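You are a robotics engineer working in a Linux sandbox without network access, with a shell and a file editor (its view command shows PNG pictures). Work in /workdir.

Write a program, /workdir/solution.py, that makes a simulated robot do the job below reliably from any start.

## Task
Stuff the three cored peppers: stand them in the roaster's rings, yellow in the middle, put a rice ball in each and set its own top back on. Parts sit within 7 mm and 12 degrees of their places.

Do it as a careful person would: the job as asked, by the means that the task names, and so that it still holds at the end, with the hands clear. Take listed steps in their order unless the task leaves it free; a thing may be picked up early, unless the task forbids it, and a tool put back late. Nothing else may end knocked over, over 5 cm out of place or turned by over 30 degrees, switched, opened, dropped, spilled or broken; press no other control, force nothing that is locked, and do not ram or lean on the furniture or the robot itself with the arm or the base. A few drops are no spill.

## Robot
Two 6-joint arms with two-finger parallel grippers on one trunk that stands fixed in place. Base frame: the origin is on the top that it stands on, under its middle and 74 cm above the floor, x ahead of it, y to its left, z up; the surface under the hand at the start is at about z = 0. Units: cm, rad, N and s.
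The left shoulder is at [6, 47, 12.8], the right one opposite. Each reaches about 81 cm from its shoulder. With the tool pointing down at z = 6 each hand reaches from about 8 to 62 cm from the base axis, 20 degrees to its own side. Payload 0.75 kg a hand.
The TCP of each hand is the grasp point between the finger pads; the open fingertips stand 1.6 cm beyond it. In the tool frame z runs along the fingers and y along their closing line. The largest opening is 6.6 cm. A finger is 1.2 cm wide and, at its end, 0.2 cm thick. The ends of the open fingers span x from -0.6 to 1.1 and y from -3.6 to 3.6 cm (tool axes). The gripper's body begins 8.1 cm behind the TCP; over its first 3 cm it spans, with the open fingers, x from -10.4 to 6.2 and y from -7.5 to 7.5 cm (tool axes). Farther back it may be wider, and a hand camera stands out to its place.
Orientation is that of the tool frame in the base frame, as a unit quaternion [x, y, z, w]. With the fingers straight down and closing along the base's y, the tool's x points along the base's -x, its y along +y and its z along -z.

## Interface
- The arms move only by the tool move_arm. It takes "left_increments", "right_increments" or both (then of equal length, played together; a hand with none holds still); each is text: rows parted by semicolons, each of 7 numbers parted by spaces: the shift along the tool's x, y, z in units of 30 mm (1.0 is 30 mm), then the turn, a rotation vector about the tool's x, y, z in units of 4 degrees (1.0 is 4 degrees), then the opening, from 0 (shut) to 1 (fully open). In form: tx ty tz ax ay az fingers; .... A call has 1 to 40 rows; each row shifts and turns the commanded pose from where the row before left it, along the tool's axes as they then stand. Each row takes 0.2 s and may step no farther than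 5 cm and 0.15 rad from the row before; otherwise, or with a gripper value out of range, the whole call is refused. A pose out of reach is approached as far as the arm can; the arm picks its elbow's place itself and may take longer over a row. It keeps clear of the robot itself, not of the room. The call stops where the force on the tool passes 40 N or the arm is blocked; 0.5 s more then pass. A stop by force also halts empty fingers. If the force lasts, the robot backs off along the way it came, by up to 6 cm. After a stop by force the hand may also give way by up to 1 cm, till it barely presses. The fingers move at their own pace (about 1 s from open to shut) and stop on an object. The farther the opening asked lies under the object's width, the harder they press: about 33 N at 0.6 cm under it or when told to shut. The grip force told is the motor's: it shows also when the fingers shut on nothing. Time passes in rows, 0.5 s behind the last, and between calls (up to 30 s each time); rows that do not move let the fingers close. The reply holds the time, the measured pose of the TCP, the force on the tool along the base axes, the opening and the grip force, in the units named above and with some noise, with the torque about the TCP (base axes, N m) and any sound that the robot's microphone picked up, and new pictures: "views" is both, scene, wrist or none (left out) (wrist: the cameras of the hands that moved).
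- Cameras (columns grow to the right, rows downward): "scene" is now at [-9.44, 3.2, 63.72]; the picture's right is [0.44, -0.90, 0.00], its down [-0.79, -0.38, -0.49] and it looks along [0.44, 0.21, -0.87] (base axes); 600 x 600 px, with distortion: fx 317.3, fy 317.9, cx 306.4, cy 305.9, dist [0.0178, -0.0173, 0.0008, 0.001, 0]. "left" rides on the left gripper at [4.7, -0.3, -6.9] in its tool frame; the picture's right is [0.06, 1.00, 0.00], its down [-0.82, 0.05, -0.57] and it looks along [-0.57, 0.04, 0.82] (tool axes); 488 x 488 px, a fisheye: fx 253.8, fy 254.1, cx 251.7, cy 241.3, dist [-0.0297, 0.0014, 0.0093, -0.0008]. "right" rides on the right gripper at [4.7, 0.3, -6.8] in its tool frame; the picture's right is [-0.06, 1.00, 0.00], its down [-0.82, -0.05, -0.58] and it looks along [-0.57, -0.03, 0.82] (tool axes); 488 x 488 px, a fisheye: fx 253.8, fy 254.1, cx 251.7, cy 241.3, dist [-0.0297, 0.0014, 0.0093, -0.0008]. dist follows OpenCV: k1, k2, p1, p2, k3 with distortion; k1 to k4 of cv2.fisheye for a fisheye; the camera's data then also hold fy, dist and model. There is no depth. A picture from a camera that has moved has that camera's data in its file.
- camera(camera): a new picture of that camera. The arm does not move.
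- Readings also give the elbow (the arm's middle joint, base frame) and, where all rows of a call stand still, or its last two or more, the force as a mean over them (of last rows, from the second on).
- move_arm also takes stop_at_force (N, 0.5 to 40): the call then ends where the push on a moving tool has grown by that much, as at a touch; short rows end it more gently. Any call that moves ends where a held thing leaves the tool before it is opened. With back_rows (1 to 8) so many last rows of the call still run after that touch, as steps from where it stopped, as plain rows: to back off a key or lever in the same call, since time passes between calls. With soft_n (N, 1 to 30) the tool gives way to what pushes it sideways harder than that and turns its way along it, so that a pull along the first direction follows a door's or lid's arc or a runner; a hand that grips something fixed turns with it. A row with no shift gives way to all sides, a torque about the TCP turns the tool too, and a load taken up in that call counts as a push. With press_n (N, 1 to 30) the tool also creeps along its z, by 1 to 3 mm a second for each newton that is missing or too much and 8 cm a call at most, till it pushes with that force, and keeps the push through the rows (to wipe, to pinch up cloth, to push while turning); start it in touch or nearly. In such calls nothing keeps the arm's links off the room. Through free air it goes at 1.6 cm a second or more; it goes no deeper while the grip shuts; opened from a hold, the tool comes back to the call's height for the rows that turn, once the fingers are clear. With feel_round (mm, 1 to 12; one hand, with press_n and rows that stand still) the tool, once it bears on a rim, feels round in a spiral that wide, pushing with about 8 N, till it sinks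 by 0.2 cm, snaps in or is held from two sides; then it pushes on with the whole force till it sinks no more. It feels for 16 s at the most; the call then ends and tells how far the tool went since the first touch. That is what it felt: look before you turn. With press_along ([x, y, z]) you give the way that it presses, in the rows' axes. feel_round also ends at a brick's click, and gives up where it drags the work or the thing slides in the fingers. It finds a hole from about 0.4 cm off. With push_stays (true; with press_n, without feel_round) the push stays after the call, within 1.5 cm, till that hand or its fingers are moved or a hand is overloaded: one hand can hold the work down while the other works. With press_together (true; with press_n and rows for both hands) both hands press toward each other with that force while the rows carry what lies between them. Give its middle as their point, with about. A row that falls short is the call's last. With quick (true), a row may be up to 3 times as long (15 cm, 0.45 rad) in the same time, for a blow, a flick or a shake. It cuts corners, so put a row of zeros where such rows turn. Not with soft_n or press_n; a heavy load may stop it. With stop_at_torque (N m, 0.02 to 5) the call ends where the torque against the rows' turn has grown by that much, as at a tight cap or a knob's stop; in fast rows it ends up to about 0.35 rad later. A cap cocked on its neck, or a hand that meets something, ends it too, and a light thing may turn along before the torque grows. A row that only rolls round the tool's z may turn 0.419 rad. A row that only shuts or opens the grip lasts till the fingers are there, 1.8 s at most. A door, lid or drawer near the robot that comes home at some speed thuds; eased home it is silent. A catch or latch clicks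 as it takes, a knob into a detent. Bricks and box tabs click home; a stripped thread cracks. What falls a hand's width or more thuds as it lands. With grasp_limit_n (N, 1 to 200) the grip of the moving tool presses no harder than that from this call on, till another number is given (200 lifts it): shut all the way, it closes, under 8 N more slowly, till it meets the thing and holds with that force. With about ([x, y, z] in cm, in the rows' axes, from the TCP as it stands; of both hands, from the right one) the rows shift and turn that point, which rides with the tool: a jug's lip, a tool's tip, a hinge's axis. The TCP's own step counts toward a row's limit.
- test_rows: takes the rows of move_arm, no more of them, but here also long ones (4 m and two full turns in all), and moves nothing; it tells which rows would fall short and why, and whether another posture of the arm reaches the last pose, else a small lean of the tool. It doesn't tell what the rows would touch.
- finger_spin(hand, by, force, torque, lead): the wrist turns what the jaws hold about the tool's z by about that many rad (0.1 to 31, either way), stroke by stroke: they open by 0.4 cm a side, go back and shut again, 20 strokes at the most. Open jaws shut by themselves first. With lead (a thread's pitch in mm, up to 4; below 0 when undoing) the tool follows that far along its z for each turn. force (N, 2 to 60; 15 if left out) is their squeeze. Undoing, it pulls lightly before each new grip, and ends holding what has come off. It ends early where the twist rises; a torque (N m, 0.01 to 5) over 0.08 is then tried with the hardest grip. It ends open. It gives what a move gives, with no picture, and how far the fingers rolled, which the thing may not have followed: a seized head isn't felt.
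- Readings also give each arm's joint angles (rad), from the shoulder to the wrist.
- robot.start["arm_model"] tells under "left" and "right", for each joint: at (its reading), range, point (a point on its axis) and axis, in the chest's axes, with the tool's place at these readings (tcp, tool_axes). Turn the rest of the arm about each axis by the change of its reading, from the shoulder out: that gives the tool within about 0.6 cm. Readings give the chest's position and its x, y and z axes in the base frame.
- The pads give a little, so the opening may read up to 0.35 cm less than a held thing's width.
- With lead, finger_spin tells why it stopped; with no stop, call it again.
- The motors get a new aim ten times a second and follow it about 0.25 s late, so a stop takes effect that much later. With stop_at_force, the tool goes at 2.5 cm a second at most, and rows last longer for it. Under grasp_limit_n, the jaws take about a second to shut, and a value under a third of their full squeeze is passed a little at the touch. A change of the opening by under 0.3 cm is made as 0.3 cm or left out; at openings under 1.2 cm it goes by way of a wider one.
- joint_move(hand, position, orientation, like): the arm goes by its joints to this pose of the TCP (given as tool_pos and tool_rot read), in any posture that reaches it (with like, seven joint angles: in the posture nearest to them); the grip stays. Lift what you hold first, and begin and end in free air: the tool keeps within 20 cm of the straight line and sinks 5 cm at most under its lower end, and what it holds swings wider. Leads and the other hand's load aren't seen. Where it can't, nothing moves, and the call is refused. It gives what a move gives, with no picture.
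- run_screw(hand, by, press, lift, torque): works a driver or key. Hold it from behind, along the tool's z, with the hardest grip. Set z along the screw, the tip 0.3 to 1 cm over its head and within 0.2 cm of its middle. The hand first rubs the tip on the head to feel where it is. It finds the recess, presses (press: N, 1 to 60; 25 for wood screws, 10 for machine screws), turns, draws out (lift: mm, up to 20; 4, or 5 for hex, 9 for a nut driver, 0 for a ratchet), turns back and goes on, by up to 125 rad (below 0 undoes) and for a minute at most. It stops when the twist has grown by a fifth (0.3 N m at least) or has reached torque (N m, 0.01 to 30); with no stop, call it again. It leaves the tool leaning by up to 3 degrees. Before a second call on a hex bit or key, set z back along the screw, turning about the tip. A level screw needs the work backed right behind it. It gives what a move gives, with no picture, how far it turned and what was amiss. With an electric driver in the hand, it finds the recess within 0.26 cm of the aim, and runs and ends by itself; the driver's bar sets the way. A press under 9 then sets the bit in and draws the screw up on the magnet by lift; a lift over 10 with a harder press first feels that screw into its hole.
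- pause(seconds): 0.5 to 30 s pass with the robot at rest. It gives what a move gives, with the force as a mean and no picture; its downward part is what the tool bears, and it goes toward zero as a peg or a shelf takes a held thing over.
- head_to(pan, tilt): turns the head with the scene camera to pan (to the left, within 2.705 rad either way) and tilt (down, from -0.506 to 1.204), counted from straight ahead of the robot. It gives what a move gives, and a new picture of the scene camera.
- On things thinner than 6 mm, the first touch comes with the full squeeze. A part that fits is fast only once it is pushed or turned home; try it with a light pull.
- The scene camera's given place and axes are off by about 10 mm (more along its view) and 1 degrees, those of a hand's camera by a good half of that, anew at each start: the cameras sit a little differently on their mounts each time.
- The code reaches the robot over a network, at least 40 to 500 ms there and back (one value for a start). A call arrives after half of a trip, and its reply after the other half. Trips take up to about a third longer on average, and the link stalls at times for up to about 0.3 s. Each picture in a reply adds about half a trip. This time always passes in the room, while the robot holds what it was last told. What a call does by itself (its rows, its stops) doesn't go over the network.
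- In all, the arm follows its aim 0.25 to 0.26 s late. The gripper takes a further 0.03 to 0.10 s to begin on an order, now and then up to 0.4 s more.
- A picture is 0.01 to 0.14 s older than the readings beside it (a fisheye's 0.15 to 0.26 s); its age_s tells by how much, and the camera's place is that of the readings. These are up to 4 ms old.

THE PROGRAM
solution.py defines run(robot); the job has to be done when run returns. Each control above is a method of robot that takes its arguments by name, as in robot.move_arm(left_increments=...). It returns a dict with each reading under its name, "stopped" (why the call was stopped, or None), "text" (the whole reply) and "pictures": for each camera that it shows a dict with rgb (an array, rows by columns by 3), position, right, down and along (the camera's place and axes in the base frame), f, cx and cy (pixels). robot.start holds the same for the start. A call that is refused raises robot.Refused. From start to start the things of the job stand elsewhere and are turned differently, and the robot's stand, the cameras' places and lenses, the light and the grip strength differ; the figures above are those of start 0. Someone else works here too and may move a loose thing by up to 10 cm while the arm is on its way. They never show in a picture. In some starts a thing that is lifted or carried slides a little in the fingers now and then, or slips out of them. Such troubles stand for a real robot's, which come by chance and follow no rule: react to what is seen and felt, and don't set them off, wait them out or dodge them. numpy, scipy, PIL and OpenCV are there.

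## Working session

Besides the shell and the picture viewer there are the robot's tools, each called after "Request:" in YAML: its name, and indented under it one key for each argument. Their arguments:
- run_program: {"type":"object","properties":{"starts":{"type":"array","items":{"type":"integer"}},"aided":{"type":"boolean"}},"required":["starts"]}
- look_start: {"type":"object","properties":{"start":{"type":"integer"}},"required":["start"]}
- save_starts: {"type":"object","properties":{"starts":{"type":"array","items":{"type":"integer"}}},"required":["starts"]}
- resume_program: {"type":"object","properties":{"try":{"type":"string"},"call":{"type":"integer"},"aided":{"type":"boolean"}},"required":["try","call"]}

Start 0 reads:
time: 0.0
left_tool_pos: [31.48, 36.59, 23.71]
left_tool_rot: [0.001, 1.0, 0.001, -0.005]
left_ft_force: [-0.2, -0.2, -0.1]
left_wrist_torque: [0.0, -0.04, 0.0]
left_grip_width: 6.6
left_gripper_force: 0.2
left_joint angles: [0.386, -0.269, 0.0, 1.827, 0.002, 1.595, 0.386]
left_elbow: [3.89, 47.81, 43.31]
right_tool_pos: [28.9, 0.23, 20.91]
right_tool_rot: [-0.001, 1.0, -0.007, -0.004]
right_ft_force: [0.3, 1.0, -0.3]
right_wrist_torque: [0.02, -0.02, 0.0]
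right_grip_width: 6.6
right_gripper_force: 0.1
right_joint angles: [1.119, 0.731, 0.0, 0.51, 0.002, 1.918, 1.115]
right_elbow: [16.69, -25.0, 31.2]
chest position: [0.01, 0.01, 12.8]
chest axes: [[1.0, -0.0002, 0.0], [0.0002, 1.0, 0.0], [0.0, 0.0, 1.0]]
head pan, tilt: [0.454, 1.063]
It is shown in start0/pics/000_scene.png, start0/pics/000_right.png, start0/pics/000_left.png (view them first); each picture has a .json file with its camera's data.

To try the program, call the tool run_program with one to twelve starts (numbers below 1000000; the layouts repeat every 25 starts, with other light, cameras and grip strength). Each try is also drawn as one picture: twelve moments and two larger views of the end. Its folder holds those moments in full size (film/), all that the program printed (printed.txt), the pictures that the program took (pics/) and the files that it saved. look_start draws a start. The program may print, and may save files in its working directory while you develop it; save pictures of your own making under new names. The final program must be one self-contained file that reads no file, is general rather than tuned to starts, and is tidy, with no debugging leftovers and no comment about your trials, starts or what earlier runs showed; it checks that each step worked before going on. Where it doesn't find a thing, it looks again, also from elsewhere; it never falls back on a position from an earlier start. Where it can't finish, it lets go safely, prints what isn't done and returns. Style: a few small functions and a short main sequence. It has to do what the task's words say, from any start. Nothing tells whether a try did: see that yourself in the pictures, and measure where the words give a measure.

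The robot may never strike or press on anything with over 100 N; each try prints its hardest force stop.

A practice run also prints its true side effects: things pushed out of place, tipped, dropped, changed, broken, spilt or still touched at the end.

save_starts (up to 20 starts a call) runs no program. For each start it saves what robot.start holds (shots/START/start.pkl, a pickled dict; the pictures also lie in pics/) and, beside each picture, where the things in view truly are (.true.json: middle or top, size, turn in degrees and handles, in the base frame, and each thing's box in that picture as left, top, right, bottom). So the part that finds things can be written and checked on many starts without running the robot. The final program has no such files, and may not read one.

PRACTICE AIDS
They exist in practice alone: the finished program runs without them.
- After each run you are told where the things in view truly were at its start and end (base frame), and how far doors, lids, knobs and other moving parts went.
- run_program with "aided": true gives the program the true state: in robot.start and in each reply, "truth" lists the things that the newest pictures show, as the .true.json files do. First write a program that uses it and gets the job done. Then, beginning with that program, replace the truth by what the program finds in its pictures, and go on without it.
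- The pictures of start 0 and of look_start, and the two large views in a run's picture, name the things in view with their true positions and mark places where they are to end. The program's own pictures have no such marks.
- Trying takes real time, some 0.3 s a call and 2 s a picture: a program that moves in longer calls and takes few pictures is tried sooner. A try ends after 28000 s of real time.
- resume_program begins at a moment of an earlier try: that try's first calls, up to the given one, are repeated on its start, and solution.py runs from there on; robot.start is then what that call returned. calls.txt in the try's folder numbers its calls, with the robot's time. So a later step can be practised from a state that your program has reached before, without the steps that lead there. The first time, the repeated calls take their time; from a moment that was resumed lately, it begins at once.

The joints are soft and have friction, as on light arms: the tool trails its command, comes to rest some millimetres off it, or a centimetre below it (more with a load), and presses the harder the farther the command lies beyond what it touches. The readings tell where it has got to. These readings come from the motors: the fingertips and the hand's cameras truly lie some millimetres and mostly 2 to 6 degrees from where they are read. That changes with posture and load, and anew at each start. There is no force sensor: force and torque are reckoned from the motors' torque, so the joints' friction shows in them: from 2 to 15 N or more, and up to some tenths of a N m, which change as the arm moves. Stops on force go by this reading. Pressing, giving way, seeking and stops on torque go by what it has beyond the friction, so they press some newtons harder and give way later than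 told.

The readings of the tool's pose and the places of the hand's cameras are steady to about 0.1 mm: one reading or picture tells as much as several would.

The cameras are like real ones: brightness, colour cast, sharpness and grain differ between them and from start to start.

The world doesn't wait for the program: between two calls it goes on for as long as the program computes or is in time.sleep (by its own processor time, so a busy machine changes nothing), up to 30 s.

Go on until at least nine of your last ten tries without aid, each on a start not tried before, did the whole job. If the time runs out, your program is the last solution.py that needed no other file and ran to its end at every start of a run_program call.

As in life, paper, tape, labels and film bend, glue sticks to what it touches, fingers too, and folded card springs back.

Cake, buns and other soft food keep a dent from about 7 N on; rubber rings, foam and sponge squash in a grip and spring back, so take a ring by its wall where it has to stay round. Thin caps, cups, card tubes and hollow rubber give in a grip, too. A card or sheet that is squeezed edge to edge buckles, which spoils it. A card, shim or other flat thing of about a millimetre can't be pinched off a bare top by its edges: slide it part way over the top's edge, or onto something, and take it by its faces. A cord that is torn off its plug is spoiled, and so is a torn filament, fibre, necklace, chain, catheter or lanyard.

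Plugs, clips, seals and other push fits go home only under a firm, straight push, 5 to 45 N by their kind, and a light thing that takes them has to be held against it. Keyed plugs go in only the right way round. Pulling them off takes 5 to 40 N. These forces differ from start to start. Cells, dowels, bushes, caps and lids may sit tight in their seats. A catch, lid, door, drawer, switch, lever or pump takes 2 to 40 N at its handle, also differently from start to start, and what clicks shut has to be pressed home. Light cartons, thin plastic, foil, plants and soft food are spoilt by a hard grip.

```bash
cd /workdir; ls -laR . | head -50; nproc; free -g; python3 -c "import cv2, numpy, scipy; print(cv2.__version__, numpy.__version__, scipy.__version__)"; cat start0/pics/*.json
```

```text
.:
total 16
drwxr-xr-x  4 agent agent 4096 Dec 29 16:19 .
drwxr-xr-x 22 root  root  4096 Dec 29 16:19 ..
drwxr-xr-x  2 agent agent 4096 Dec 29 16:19 pics
drwxr-xr-x  3 agent agent 4096 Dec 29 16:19 start0

./pics:
total 8
drwxr-xr-x 2 agent agent 4096 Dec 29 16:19 .
drwxr-xr-x 4 agent agent 4096 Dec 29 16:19 ..

./start0:
total 12
drwxr-xr-x 3 agent agent 4096 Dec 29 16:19 .
drwxr-xr-x 4 agent agent 4096 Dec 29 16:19 ..
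drwxr-xr-x 2 agent agent 4096 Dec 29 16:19 pics

./start0/pics:
total 1192
drwxr-xr-x 2 agent agent   4096 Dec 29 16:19 .
drwxr-xr-x 3 agent agent   4096 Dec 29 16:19 ..
-rw-r--r-- 1 agent agent    271 Jan  1  1970 000_left.json
-rw-r--r-- 1 agent agent 304423 Jan  1  1970 000_left.png
-rw-r--r-- 1 agent agent    273 Jan  1  1970 000_right.json
-rw-r--r-- 1 agent agent 390743 Jan  1  1970 000_right.png
-rw-r--r-- 1 agent agent    270 Jan  1  1970 000_scene.json
-rw-r--r-- 1 agent agent 498306 Jan  1  1970 000_scene.png
2
               total        used        free      shared  buff/cache   available
Mem:               3           0           3           0           0           3
Swap:              0           0           0
4.12.0 2.3.5 1.16.1
{"position": [26.78, 36.37, 30.49], "right": [-0.0589, 0.9983, 0.0027], "down": [0.8233, 0.047, 0.5657], "along": [0.5645, 0.0355, -0.8247], "f": 253.8, "cx": 251.7, "cy": 241.3, "fy": 254.1, "dist": [-0.0297, 0.0014, 0.0093, -0.0008], "model": "fisheye", "age_s": 0.194}{"position": [24.29, 0.52, 27.75], "right": [0.0572, 0.9982, -0.0159], "down": [0.8213, -0.0379, 0.5691], "along": [0.5676, -0.0456, -0.8221], "f": 253.8, "cx": 251.7, "cy": 241.3, "fy": 254.1, "dist": [-0.0297, 0.0014, 0.0093, -0.0008], "model": "fisheye", "age_s": 0.225}{"position": [-9.44, 3.2, 63.72], "right": [0.4376, -0.8992, 0.0], "down": [-0.7861, -0.3825, -0.4856], "along": [0.4366, 0.2125, -0.8742], "f": 317.3, "cx": 306.4, "cy": 305.9, "fy": 317.9, "dist": [0.0178, -0.0173, 0.0008, 0.001, 0], "model": "radial", "age_s": 0.041}
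```

View /workdir/start0/pics/000_scene.png

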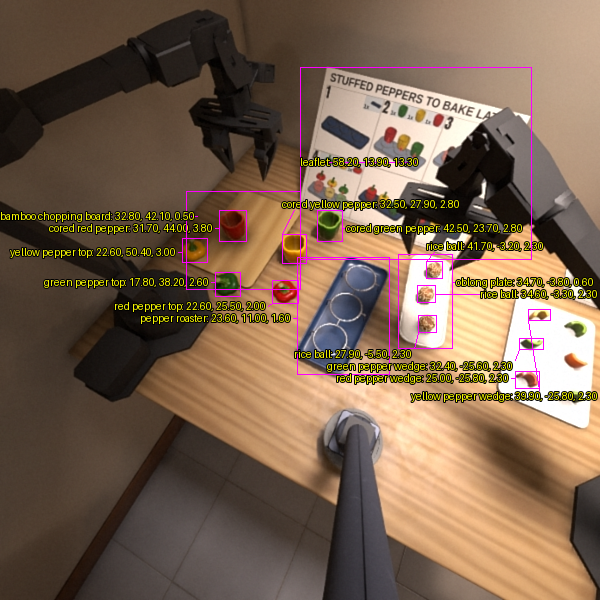

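View /workdir/start0/pics/000_right.png

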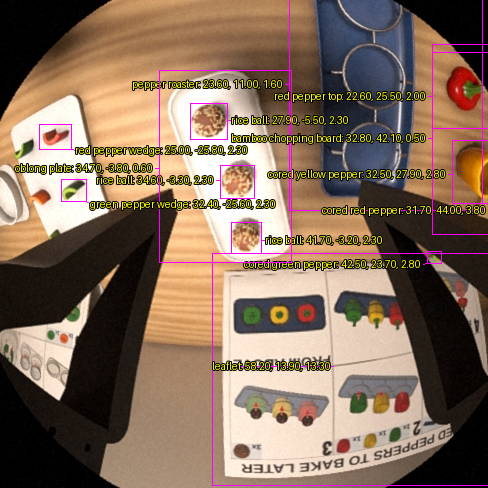

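View /workdir/start0/pics/000_left.png

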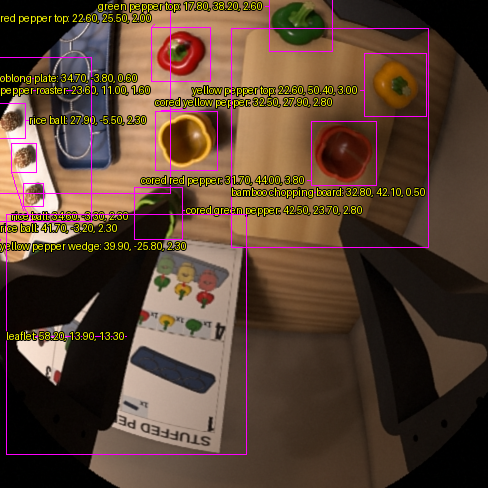

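Request:
save_starts:
  starts: [0,1,2,3,4,5,6,7,8,9,10,11,12,13,14,15,16,17,18,19]

```text
shots/0: start.pkl, pics/000_scene.true.json, pics/000_right.true.json, pics/000_left.true.json
shots/1: start.pkl, pics/000_scene.true.json, pics/000_right.true.json, pics/000_left.true.json
shots/2: start.pkl, pics/000_scene.true.json, pics/000_right.true.json, pics/000_left.true.json
shots/3: start.pkl, pics/000_scene.true.json, pics/000_right.true.json, pics/000_left.true.json
shots/4: start.pkl, pics/000_scene.true.json, pics/000_right.true.json, pics/000_left.true.json
shots/5: start.pkl, pics/000_scene.true.json, pics/000_right.true.json, pics/000_left.true.json
shots/6: start.pkl, pics/000_scene.true.json, pics/000_right.true.json, pics/000_left.true.json
shots/7: start.pkl, pics/000_scene.true.json, pics/000_right.true.json, pics/000_left.true.json
shots/8: start.pkl, pics/000_scene.true.json, pics/000_right.true.json, pics/000_left.true.json
shots/9: start.pkl, pics/000_scene.true.json, pics/000_right.true.json, pics/000_left.true.json
shots/10: start.pkl, pics/000_scene.true.json, pics/000_right.true.json, pics/000_left.true.json
shots/11: start.pkl, pics/000_scene.true.json, pics/000_right.true.json, pics/000_left.true.json
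shots/12: start.pkl, pics/000_scene.true.json, pics/000_right.true.json, pics/000_left.true.json
shots/13: start.pkl, pics/000_scene.true.json, pics/000_right.true.json, pics/000_left.true.json
shots/14: start.pkl, pics/000_scene.true.json, pics/000_right.true.json, pics/000_left.true.json
shots/15: start.pkl, pics/000_scene.true.json, pics/000_right.true.json, pics/000_left.true.json
shots/16: start.pkl, pics/000_scene.true.json, pics/000_right.true.json, pics/000_left.true.json
shots/17: start.pkl, pics/000_scene.true.json, pics/000_right.true.json, pics/000_left.true.json
shots/18: start.pkl, pics/000_scene.true.json, pics/000_right.true.json, pics/000_left.true.json
shots/19: start.pkl, pics/000_scene.true.json, pics/000_right.true.json, pics/000_left.true.json
```

```bash
cd /workdir; ls -R shots | head -40; ls pics | head; cat shots/0/pics/*.true.json 2>/dev/null || cat shots/0/*.true.json
```

```text
shots:
0
1
10
11
12
13
14
15
16
17
18
19
2
3
4
5
6
7
8
9

shots/0:
pics
start.pkl

shots/0/pics:
000_left.json
000_left.png
000_left.true.json
000_right.json
000_right.png
000_right.true.json
000_scene.json
000_scene.png
000_scene.true.json

shots/1:
pics
start.pkl
{"time_s": 0.0, "things": [{"name": "pepper roaster", "centre": [23.6, 11.0, 1.6], "size": [27.5, 10.8, 3.3], "yaw": 180.0, "tilt": 0, "foot_top_z": [0.0, 3.3], "box": [-13, -34, 170, 193]}, {"name": "cored red pepper", "centre": [31.7, 44.0, 3.8], "size": [5.4, 5.4, 5.5], "yaw": -102.0, "tilt": 0, "foot_top_z": [1.0, 6.5], "box": [311, 121, 376, 185]}, {"name": "rice ball", "centre": [27.9, -5.5, 2.3], "size": [3.4, 3.4, 3.6], "yaw": -81.0, "tilt": 0, "foot_top_z": [0.5, 4.1], "box": [-4, 103, 25, 138]}, {"name": "red pepper top", "centre": [22.6, 25.5, 2.0], "size": [5.3, 5.3, 3.9], "yaw": 61.0, "tilt":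 0, "foot_top_z": [0.0, 3.9], "box": [151, 27, 210, 81]}, {"name": "cored yellow pepper", "centre": [32.5, 27.9, 2.8], "size": [5.4, 5.5, 5.5], "yaw": 25.0, "tilt": 0, "foot_top_z": [0.0, 5.5], "box": [155, 111, 217, 170]}, {"name": "rice ball", "centre": [34.6, -3.3, 2.3], "size": [3.4, 3.4, 3.6], "yaw": -11.0, "tilt": 0, "foot_top_z": [0.5, 4.1], "box": [11, 143, 36, 172]}, {"name": "yellow pepper top", "centre": [22.6, 50.4, 3.0], "size": [5.3, 5.3, 3.9], "yaw": -120.0, "tilt": 0, "foot_top_z": [1.0, 4.9], "box": [364, 53, 426, 116]}, {"name": "cored green pepper", "centre": [42.5, 23.7, 2.8], "size": [5.4, 5.4, 5.5], "yaw": 172.0, "tilt": 0, "foot_top_z": [0.0, 5.5], "box": [134, 187, 182, 239]}, {"name": "rice ball", "centre": [41.7, -3.2, 2.3], "size": [3.4, 3.4, 3.6], "yaw": 59.0, "tilt": 0, "foot_top_z": [0.5, 4.1], "box": [23, 183, 43, 206]}, {"name": "green pepper top", "centre": [17.8, 38.2, 2.6], "size": [5.3, 5.3, 3.9], "yaw": 43.0, "tilt": 15, "foot_top_z": [-0.2, 5.5], "box": [269, -2, 332, 51]}, {"name": "oblong plate", "centre": [34.7, -3.8, 0.6], "size": [9.5, 23.5, 1.1], "yaw": -81.0, "tilt": 0, "foot_top_z": [0.0, 1.1], "box": [-19, 57, 91, 221]}, {"name": "bamboo chopping board", "centre": [32.8, 42.1, 0.5], "size": [18.5, 27.0, 1.0], "yaw": -90.0, "tilt": 0, "foot_top_z": [0.0, 1.0], "box": [231, 28, 428, 247]}, {"name": "green pepper wedge", "centre": [32.4, -25.6, 2.3], "size": [3.4, 1.5, 2.6], "yaw": 110.0, "tilt": 0, "foot_top_z": [1.0, 3.7]}, {"name": "red pepper wedge", "centre": [25.0, -25.8, 2.3], "size": [3.4, 1.5, 2.6], "yaw": -110.0, "tilt": 1, "foot_top_z": [1.0, 3.6]}, {"name": "yellow pepper wedge", "centre": [39.9, -25.8, 2.3], "size": [3.4, 1.5, 2.6], "yaw": -65.0, "tilt": 0, "foot_top_z": [1.0, 3.7], "box": [-28, 178, -15, 193]}, {"name":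 "leaflet", "centre": [58.2, 13.9, 13.3], "size": [42.0, 19.3, 26.5], "yaw": -90.0, "tilt": 0, "foot_top_z": [0.0, 26.5], "box": [6, 214, 246, 454]}]}{"time_s": 0.0, "things": [{"name": "pepper roaster", "centre": [23.6, 11.0, 1.6], "size": [27.5, 10.8, 3.3], "yaw": 180.0, "tilt": 0, "foot_top_z": [0.0, 3.3], "box": [289, -40, 482, 210]}, {"name": "cored red pepper", "centre": [31.7, 44.0, 3.8], "size": [5.4, 5.4, 5.5], "yaw": -102.0, "tilt": 0, "foot_top_z": [1.0, 6.5], "box": [518, 156, 531, 189]}, {"name": "rice ball", "centre": [27.9, -5.5, 2.3], "size": [3.4, 3.4, 3.6], "yaw": -81.0, "tilt": 0, "foot_top_z": [0.5, 4.1], "box": [190, 103, 227, 139]}, {"name": "red pepper top", "centre": [22.6, 25.5, 2.0], "size": [5.3, 5.3, 3.9], "yaw": 61.0, "tilt": 0, "foot_top_z": [0.0, 3.9], "box": [432, 52, 501, 128]}, {"name": "cored yellow pepper", "centre": [32.5, 27.9, 2.8], "size": [5.4, 5.5, 5.5], "yaw": 25.0, "tilt": 0, "foot_top_z": [0.0, 5.5], "box": [452, 140, 508, 203]}, {"name": "rice ball", "centre": [34.6, -3.3, 2.3], "size": [3.4, 3.4, 3.6], "yaw": -11.0, "tilt": 0, "foot_top_z": [0.5, 4.1], "box": [220, 165, 254, 198]}, {"name": "yellow pepper top", "centre": [22.6, 50.4, 3.0], "size": [5.3, 5.3, 3.9], "yaw": -120.0, "tilt": 0, "foot_top_z": [1.0, 4.9]}, {"name": "cored green pepper", "centre": [42.5, 23.7, 2.8], "size": [5.4, 5.4, 5.5], "yaw": 172.0, "tilt": 0, "foot_top_z": [0.0, 5.5], "box": [427, 251, 441, 263]}, {"name": "rice ball", "centre": [41.7, -3.2, 2.3], "size": [3.4, 3.4, 3.6], "yaw": 59.0, "tilt": 0, "foot_top_z": [0.5, 4.1], "box": [231, 222, 261, 253]}, {"name": "green pepper top", "centre": [17.8, 38.2, 2.6], "size": [5.3, 5.3, 3.9], "yaw": 43.0, "tilt": 15, "foot_top_z": [-0.2, 5.5]}, {"name": "oblong plate", "centre": [34.7, -3.8, 0.6], "size":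 [9.5, 23.5, 1.1], "yaw": -81.0, "tilt": 0, "foot_top_z": [0.0, 1.1], "box": [159, 70, 291, 262]}, {"name": "bamboo chopping board", "centre": [32.8, 42.1, 0.5], "size": [18.5, 27.0, 1.0], "yaw": -90.0, "tilt": 0, "foot_top_z": [0.0, 1.0], "box": [432, 44, 534, 234]}, {"name": "green pepper wedge", "centre": [32.4, -25.6, 2.3], "size": [3.4, 1.5, 2.6], "yaw": 110.0, "tilt": 0, "foot_top_z": [1.0, 3.7], "box": [61, 179, 86, 201]}, {"name": "red pepper wedge", "centre": [25.0, -25.8, 2.3], "size": [3.4, 1.5, 2.6], "yaw": -110.0, "tilt": 1, "foot_top_z": [1.0, 3.6], "box": [39, 124, 71, 149]}, {"name": "yellow pepper wedge", "centre": [39.9, -25.8, 2.3], "size": [3.4, 1.5, 2.6], "yaw": -65.0, "tilt": 0, "foot_top_z": [1.0, 3.7]}, {"name": "leaflet", "centre": [58.2, 13.9, 13.3], "size": [42.0, 19.3, 26.5], "yaw": -90.0, "tilt": 0, "foot_top_z": [0.0, 26.5], "box": [212, 253, 507, 485]}]}{"time_s": 0.0, "things": [{"name": "pepper roaster", "centre": [23.6, 11.0, 1.6], "size": [27.5, 10.8, 3.3], "yaw": 180.0, "tilt": 0, "foot_top_z": [0.0, 3.3], "box": [297, 257, 389, 374]}, {"name": "cored red pepper", "centre": [31.7, 44.0, 3.8], "size": [5.4, 5.4, 5.5], "yaw": -102.0, "tilt": 0, "foot_top_z": [1.0, 6.5], "box": [219, 210, 246, 241]}, {"name": "rice ball", "centre": [27.9, -5.5, 2.3], "size": [3.4, 3.4, 3.6], "yaw": -81.0, "tilt": 0, "foot_top_z": [0.5, 4.1], "box": [418, 315, 436, 332]}, {"name": "red pepper top", "centre": [22.6, 25.5, 2.0], "size": [5.3, 5.3, 3.9], "yaw": 61.0, "tilt": 0, "foot_top_z": [0.0, 3.9], "box": [272, 280, 298, 303]}, {"name": "cored yellow pepper", "centre": [32.5, 27.9, 2.8], "size": [5.4, 5.5, 5.5], "yaw": 25.0, "tilt": 0, "foot_top_z": [0.0, 5.5], "box": [282, 234, 306, 263]}, {"name": "rice ball", "centre": [34.6, -3.3, 2.3], "size": [3.4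, 3.4, 3.6], "yaw": -11.0, "tilt": 0, "foot_top_z": [0.5, 4.1], "box": [417, 285, 435, 302]}, {"name": "yellow pepper top", "centre": [22.6, 50.4, 3.0], "size": [5.3, 5.3, 3.9], "yaw": -120.0, "tilt": 0, "foot_top_z": [1.0, 4.9], "box": [182, 238, 207, 262]}, {"name": "cored green pepper", "centre": [42.5, 23.7, 2.8], "size": [5.4, 5.4, 5.5], "yaw": 172.0, "tilt": 0, "foot_top_z": [0.0, 5.5], "box": [317, 210, 342, 241]}, {"name": "rice ball", "centre": [41.7, -3.2, 2.3], "size": [3.4, 3.4, 3.6], "yaw": 59.0, "tilt": 0, "foot_top_z": [0.5, 4.1], "box": [426, 261, 442, 278]}, {"name": "green pepper top", "centre": [17.8, 38.2, 2.6], "size": [5.3, 5.3, 3.9], "yaw": 43.0, "tilt": 15, "foot_top_z": [-0.2, 5.5], "box": [215, 272, 240, 296]}, {"name": "oblong plate", "centre": [34.7, -3.8, 0.6], "size": [9.5, 23.5, 1.1], "yaw": -81.0, "tilt": 0, "foot_top_z": [0.0, 1.1], "box": [398, 254, 452, 348]}, {"name": "bamboo chopping board", "centre": [32.8, 42.1, 0.5], "size": [18.5, 27.0, 1.0], "yaw": -90.0, "tilt": 0, "foot_top_z": [0.0, 1.0], "box": [186, 191, 300, 289]}, {"name": "green pepper wedge", "centre": [32.4, -25.6, 2.3], "size": [3.4, 1.5, 2.6], "yaw": 110.0, "tilt": 0, "foot_top_z": [1.0, 3.7], "box": [519, 338, 543, 349]}, {"name": "red pepper wedge", "centre": [25.0, -25.8, 2.3], "size": [3.4, 1.5, 2.6], "yaw": -110.0, "tilt": 1, "foot_top_z": [1.0, 3.6], "box": [515, 371, 539, 388]}, {"name": "yellow pepper wedge", "centre": [39.9, -25.8, 2.3], "size": [3.4, 1.5, 2.6], "yaw": -65.0, "tilt": 0, "foot_top_z": [1.0, 3.7], "box": [528, 309, 550, 320]}, {"name": "leaflet", "centre": [58.2, 13.9, 13.3], "size": [42.0, 19.3, 26.5], "yaw": -90.0, "tilt": 0, "foot_top_z": [0.0, 26.5], "box": [300, 67, 531, 259]}]}
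```

Request:
save_starts:
  starts: [20,21,22,23,24,25,26,27,28,29,30,31,32,33,34,35,36,37,38,39]

```text
shots/20: start.pkl, pics/000_scene.true.json, pics/000_right.true.json, pics/000_left.true.json
shots/21: start.pkl, pics/000_scene.true.json, pics/000_right.true.json, pics/000_left.true.json
shots/22: start.pkl, pics/000_scene.true.json, pics/000_right.true.json, pics/000_left.true.json
shots/23: start.pkl, pics/000_scene.true.json, pics/000_right.true.json, pics/000_left.true.json
shots/24: start.pkl, pics/000_scene.true.json, pics/000_right.true.json, pics/000_left.true.json
shots/25: start.pkl, pics/000_scene.true.json, pics/000_right.true.json, pics/000_left.true.json
shots/26: start.pkl, pics/000_scene.true.json, pics/000_right.true.json, pics/000_left.true.json
shots/27: start.pkl, pics/000_scene.true.json, pics/000_right.true.json, pics/000_left.true.json
shots/28: start.pkl, pics/000_scene.true.json, pics/000_right.true.json, pics/000_left.true.json
shots/29: start.pkl, pics/000_scene.true.json, pics/000_right.true.json, pics/000_left.true.json
shots/30: start.pkl, pics/000_scene.true.json, pics/000_right.true.json, pics/000_left.true.json
shots/31: start.pkl, pics/000_scene.true.json, pics/000_right.true.json, pics/000_left.true.json
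shots/32: start.pkl, pics/000_scene.true.json, pics/000_right.true.json, pics/000_left.true.json
shots/33: start.pkl, pics/000_scene.true.json, pics/000_right.true.json, pics/000_left.true.json
shots/34: start.pkl, pics/000_scene.true.json, pics/000_right.true.json, pics/000_left.true.json
shots/35: start.pkl, pics/000_scene.true.json, pics/000_right.true.json, pics/000_left.true.json
shots/36: start.pkl, pics/000_scene.true.json, pics/000_right.true.json, pics/000_left.true.json
shots/37: start.pkl, pics/000_scene.true.json, pics/000_right.true.json, pics/000_left.true.json
shots/38: start.pkl, pics/000_scene.true.json, pics/000_right.true.json, pics/000_left.true.json
shots/39: start.pkl, pics/000_scene.true.json, pics/000_right.true.json, pics/000_left.true.json
```

```bash
cd /workdir; mkdir -p dev; cat > dev/ls.py <<'E'
import pickle, json, numpy as np, cv2
d=pickle.load(open('shots/0/start.pkl','rb'))
for k,v in d.items():
    if k=='pictures':
        for c,p in v.items(): print(c,{a:(b if a!='rgb' else b.shape) for a,b in p.items()})
    else: print(k,repr(v))
ims=[cv2.imread(f'shots/{i}/pics/000_scene.png') for i in range(20)]
for j in range(0,20,6):
    s=ims[j:j+6]
    while len(s)<6: s.append(np.zeros_like(ims[0]))
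    cv2.imwrite(f'dev/sc{j}.png',np.vstack([np.hstack(s[:3]),np.hstack(s[3:])]))
E
python3 dev/ls.py
```

```text
stopped None
text 'time: 0.0\nleft_tool_pos: [31.48, 36.59, 23.71]\nleft_tool_rot: [0.001, 1.0, 0.001, -0.005]\nleft_ft_force: [-0.2, -0.2, -0.1]\nleft_wrist_torque: [0.0, -0.04, 0.0]\nleft_grip_width: 6.6\nleft_gripper_force: 0.2\nleft_joint angles: [0.386, -0.269, 0.0, 1.827, 0.002, 1.595, 0.386]\nleft_elbow: [3.89, 47.81, 43.31]\nright_tool_pos: [28.9, 0.23, 20.91]\nright_tool_rot: [-0.001, 1.0, -0.007, -0.004]\nright_ft_force: [0.3, 1.0, -0.3]\nright_wrist_torque: [0.02, -0.02, 0.0]\nright_grip_width: 6.6\nright_gripper_force: 0.1\nright_joint angles: [1.119, 0.731, 0.0, 0.51, 0.002, 1.918, 1.115]\nright_elbow: [16.69, -25.0, 31.2]\nchest position: [0.01, 0.01, 12.8]\nchest axes: [[1.0, -0.0002, 0.0], [0.0002, 1.0, 0.0], [0.0, 0.0, 1.0]]\nhead pan, tilt: [0.454, 1.063]'
time 0.0
left_tool_pos [31.48, 36.59, 23.71]
left_tool_rot [0.001, 1.0, 0.001, -0.005]
left_ft_force [-0.2, -0.2, -0.1]
left_wrist_torque [0.0, -0.04, 0.0]
left_grip_width 6.6
left_gripper_force 0.2
left_joint angles [0.386, -0.269, 0.0, 1.827, 0.002, 1.595, 0.386]
left_elbow [3.89, 47.81, 43.31]
right_tool_pos [28.9, 0.23, 20.91]
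right_tool_rot [-0.001, 1.0, -0.007, -0.004]
right_ft_force [0.3, 1.0, -0.3]
right_wrist_torque [0.02, -0.02, 0.0]
right_grip_width 6.6
right_gripper_force 0.1
right_joint angles [1.119, 0.731, 0.0, 0.51, 0.002, 1.918, 1.115]
right_elbow [16.69, -25.0, 31.2]
chest position [0.01, 0.01, 12.8]
chest axes [[1.0, -0.0002, 0.0], [0.0002, 1.0, 0.0], [0.0, 0.0, 1.0]]
head pan, tilt [0.454, 1.063]
scene {'position': array([-9.44,  3.2 , 63.72]), 'right': array([ 0.4376, -0.8992,  0.    ]), 'down': array([-0.7861, -0.3825, -0.4856]), 'along': array([ 0.4366,  0.2125, -0.8742]), 'f': 317.3, 'cx': 306.4, 'cy': 305.9, 'fy': 317.9, 'dist': array([ 0.0178, -0.0173,  0.0008,  0.001 ,  0.    ]), 'model': 'radial', 'age_s': 0.041, 'rgb': (600, 600, 3)}
right {'position': array([24.29,  0.52, 27.75]), 'right': array([ 0.0572,  0.9982, -0.0159]), 'down': array([ 0.8213, -0.0379,  0.5691]), 'along': array([ 0.5676, -0.0456, -0.8221]), 'f': 253.8, 'cx': 251.7, 'cy': 241.3, 'fy': 254.1, 'dist': array([-0.0297,  0.0014,  0.0093, -0.0008]), 'model': 'fisheye', 'age_s': 0.225, 'rgb': (488, 488, 3)}
left {'position': array([26.78, 36.37, 30.49]), 'right': array([-0.0589,  0.9983,  0.0027]), 'down': array([0.8233, 0.047 , 0.5657]), 'along': array([ 0.5645,  0.0355, -0.8247]), 'f': 253.8, 'cx': 251.7, 'cy': 241.3, 'fy': 254.1, 'dist': array([-0.0297,  0.0014,  0.0093, -0.0008]), 'model': 'fisheye', 'age_s': 0.194, 'rgb': (488, 488, 3)}
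arm_model {'left': {'at': [0.38659, -0.26948, 0.0, 1.82771, 0.00209, 1.59541, 0.38485], 'range': [[-3.05433, 3.05433], [-1.81514, 1.22173], [0.0, 0.0], [0.03491, 3.10669], [-3.05433, 3.05433], [-1.8326, 2.19911], [-3.05433, 3.05433]], 'point': [[6.0, 47.0, -4.8], [6.0, 47.0, 0.0], [6.0, 47.0, 0.0], [3.92, 47.85, 30.51], [22.44, 40.31, 30.76], [31.7, 36.54, 30.88], [31.58, 36.57, 20.41]], 'axis': [[0.0, 0.0, -1.0], [0.377, 0.9262, 0.0], [0.0, 0.0, 0.0], [0.377, 0.9262, 0.0], [-0.9262, 0.3769, -0.0125], [0.377, 0.9262, -0.0021], [0.0121, -0.0026, 0.9999]], 'slides': [False, False, False, False, False, False, False], 'tcp': [31.47, 36.59, 10.91], 'tool_axes': [[-0.9999, 0.0008, 0.0113], [0.0008, 1.0, 0.0026], [-0.0113, 0.0026, -0.9999]]}, 'right': {'at': [1.11893, 0.73077, 0.0, 0.50999, 0.0014, 1.91794, 1.11596], 'range': [[-3.05433, 3.05433], [-1.81514, 1.22173], [0.0, 0.0], [0.03491, 3.10669], [-3.05433, 3.05433], [-1.8326, 2.19911], [-3.05433, 3.05433]], 'point': [[6.0, -47.0, -4.8], [6.0, -47.0, 0.0], [6.0, -47.0, 0.0], [16.68, -25.0, 18.37], [24.94, -7.97, 24.85], [29.07, 0.54, 28.09], [28.98, 0.38, 17.61]], 'axis': [[0.0, 0.0, 1.0], [-0.8997, 0.4366, 0.0], [0.0, 0.0, 0.0], [-0.8997, 0.4366, 0.0], [0.413, 0.8511, 0.324], [-0.8999, 0.4362, 0.0014], [-0.0087, -0.0149, -0.9999]], 'slides': [False, False, False, False, False, False, False], 'tcp': [28.9, 0.24, 8.12], 'tool_axes': [[-1.0, -0.0027, 0.008], [-0.0028, 0.9999, -0.0148], [-0.0079, -0.0149, -0.9999]]}}
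```

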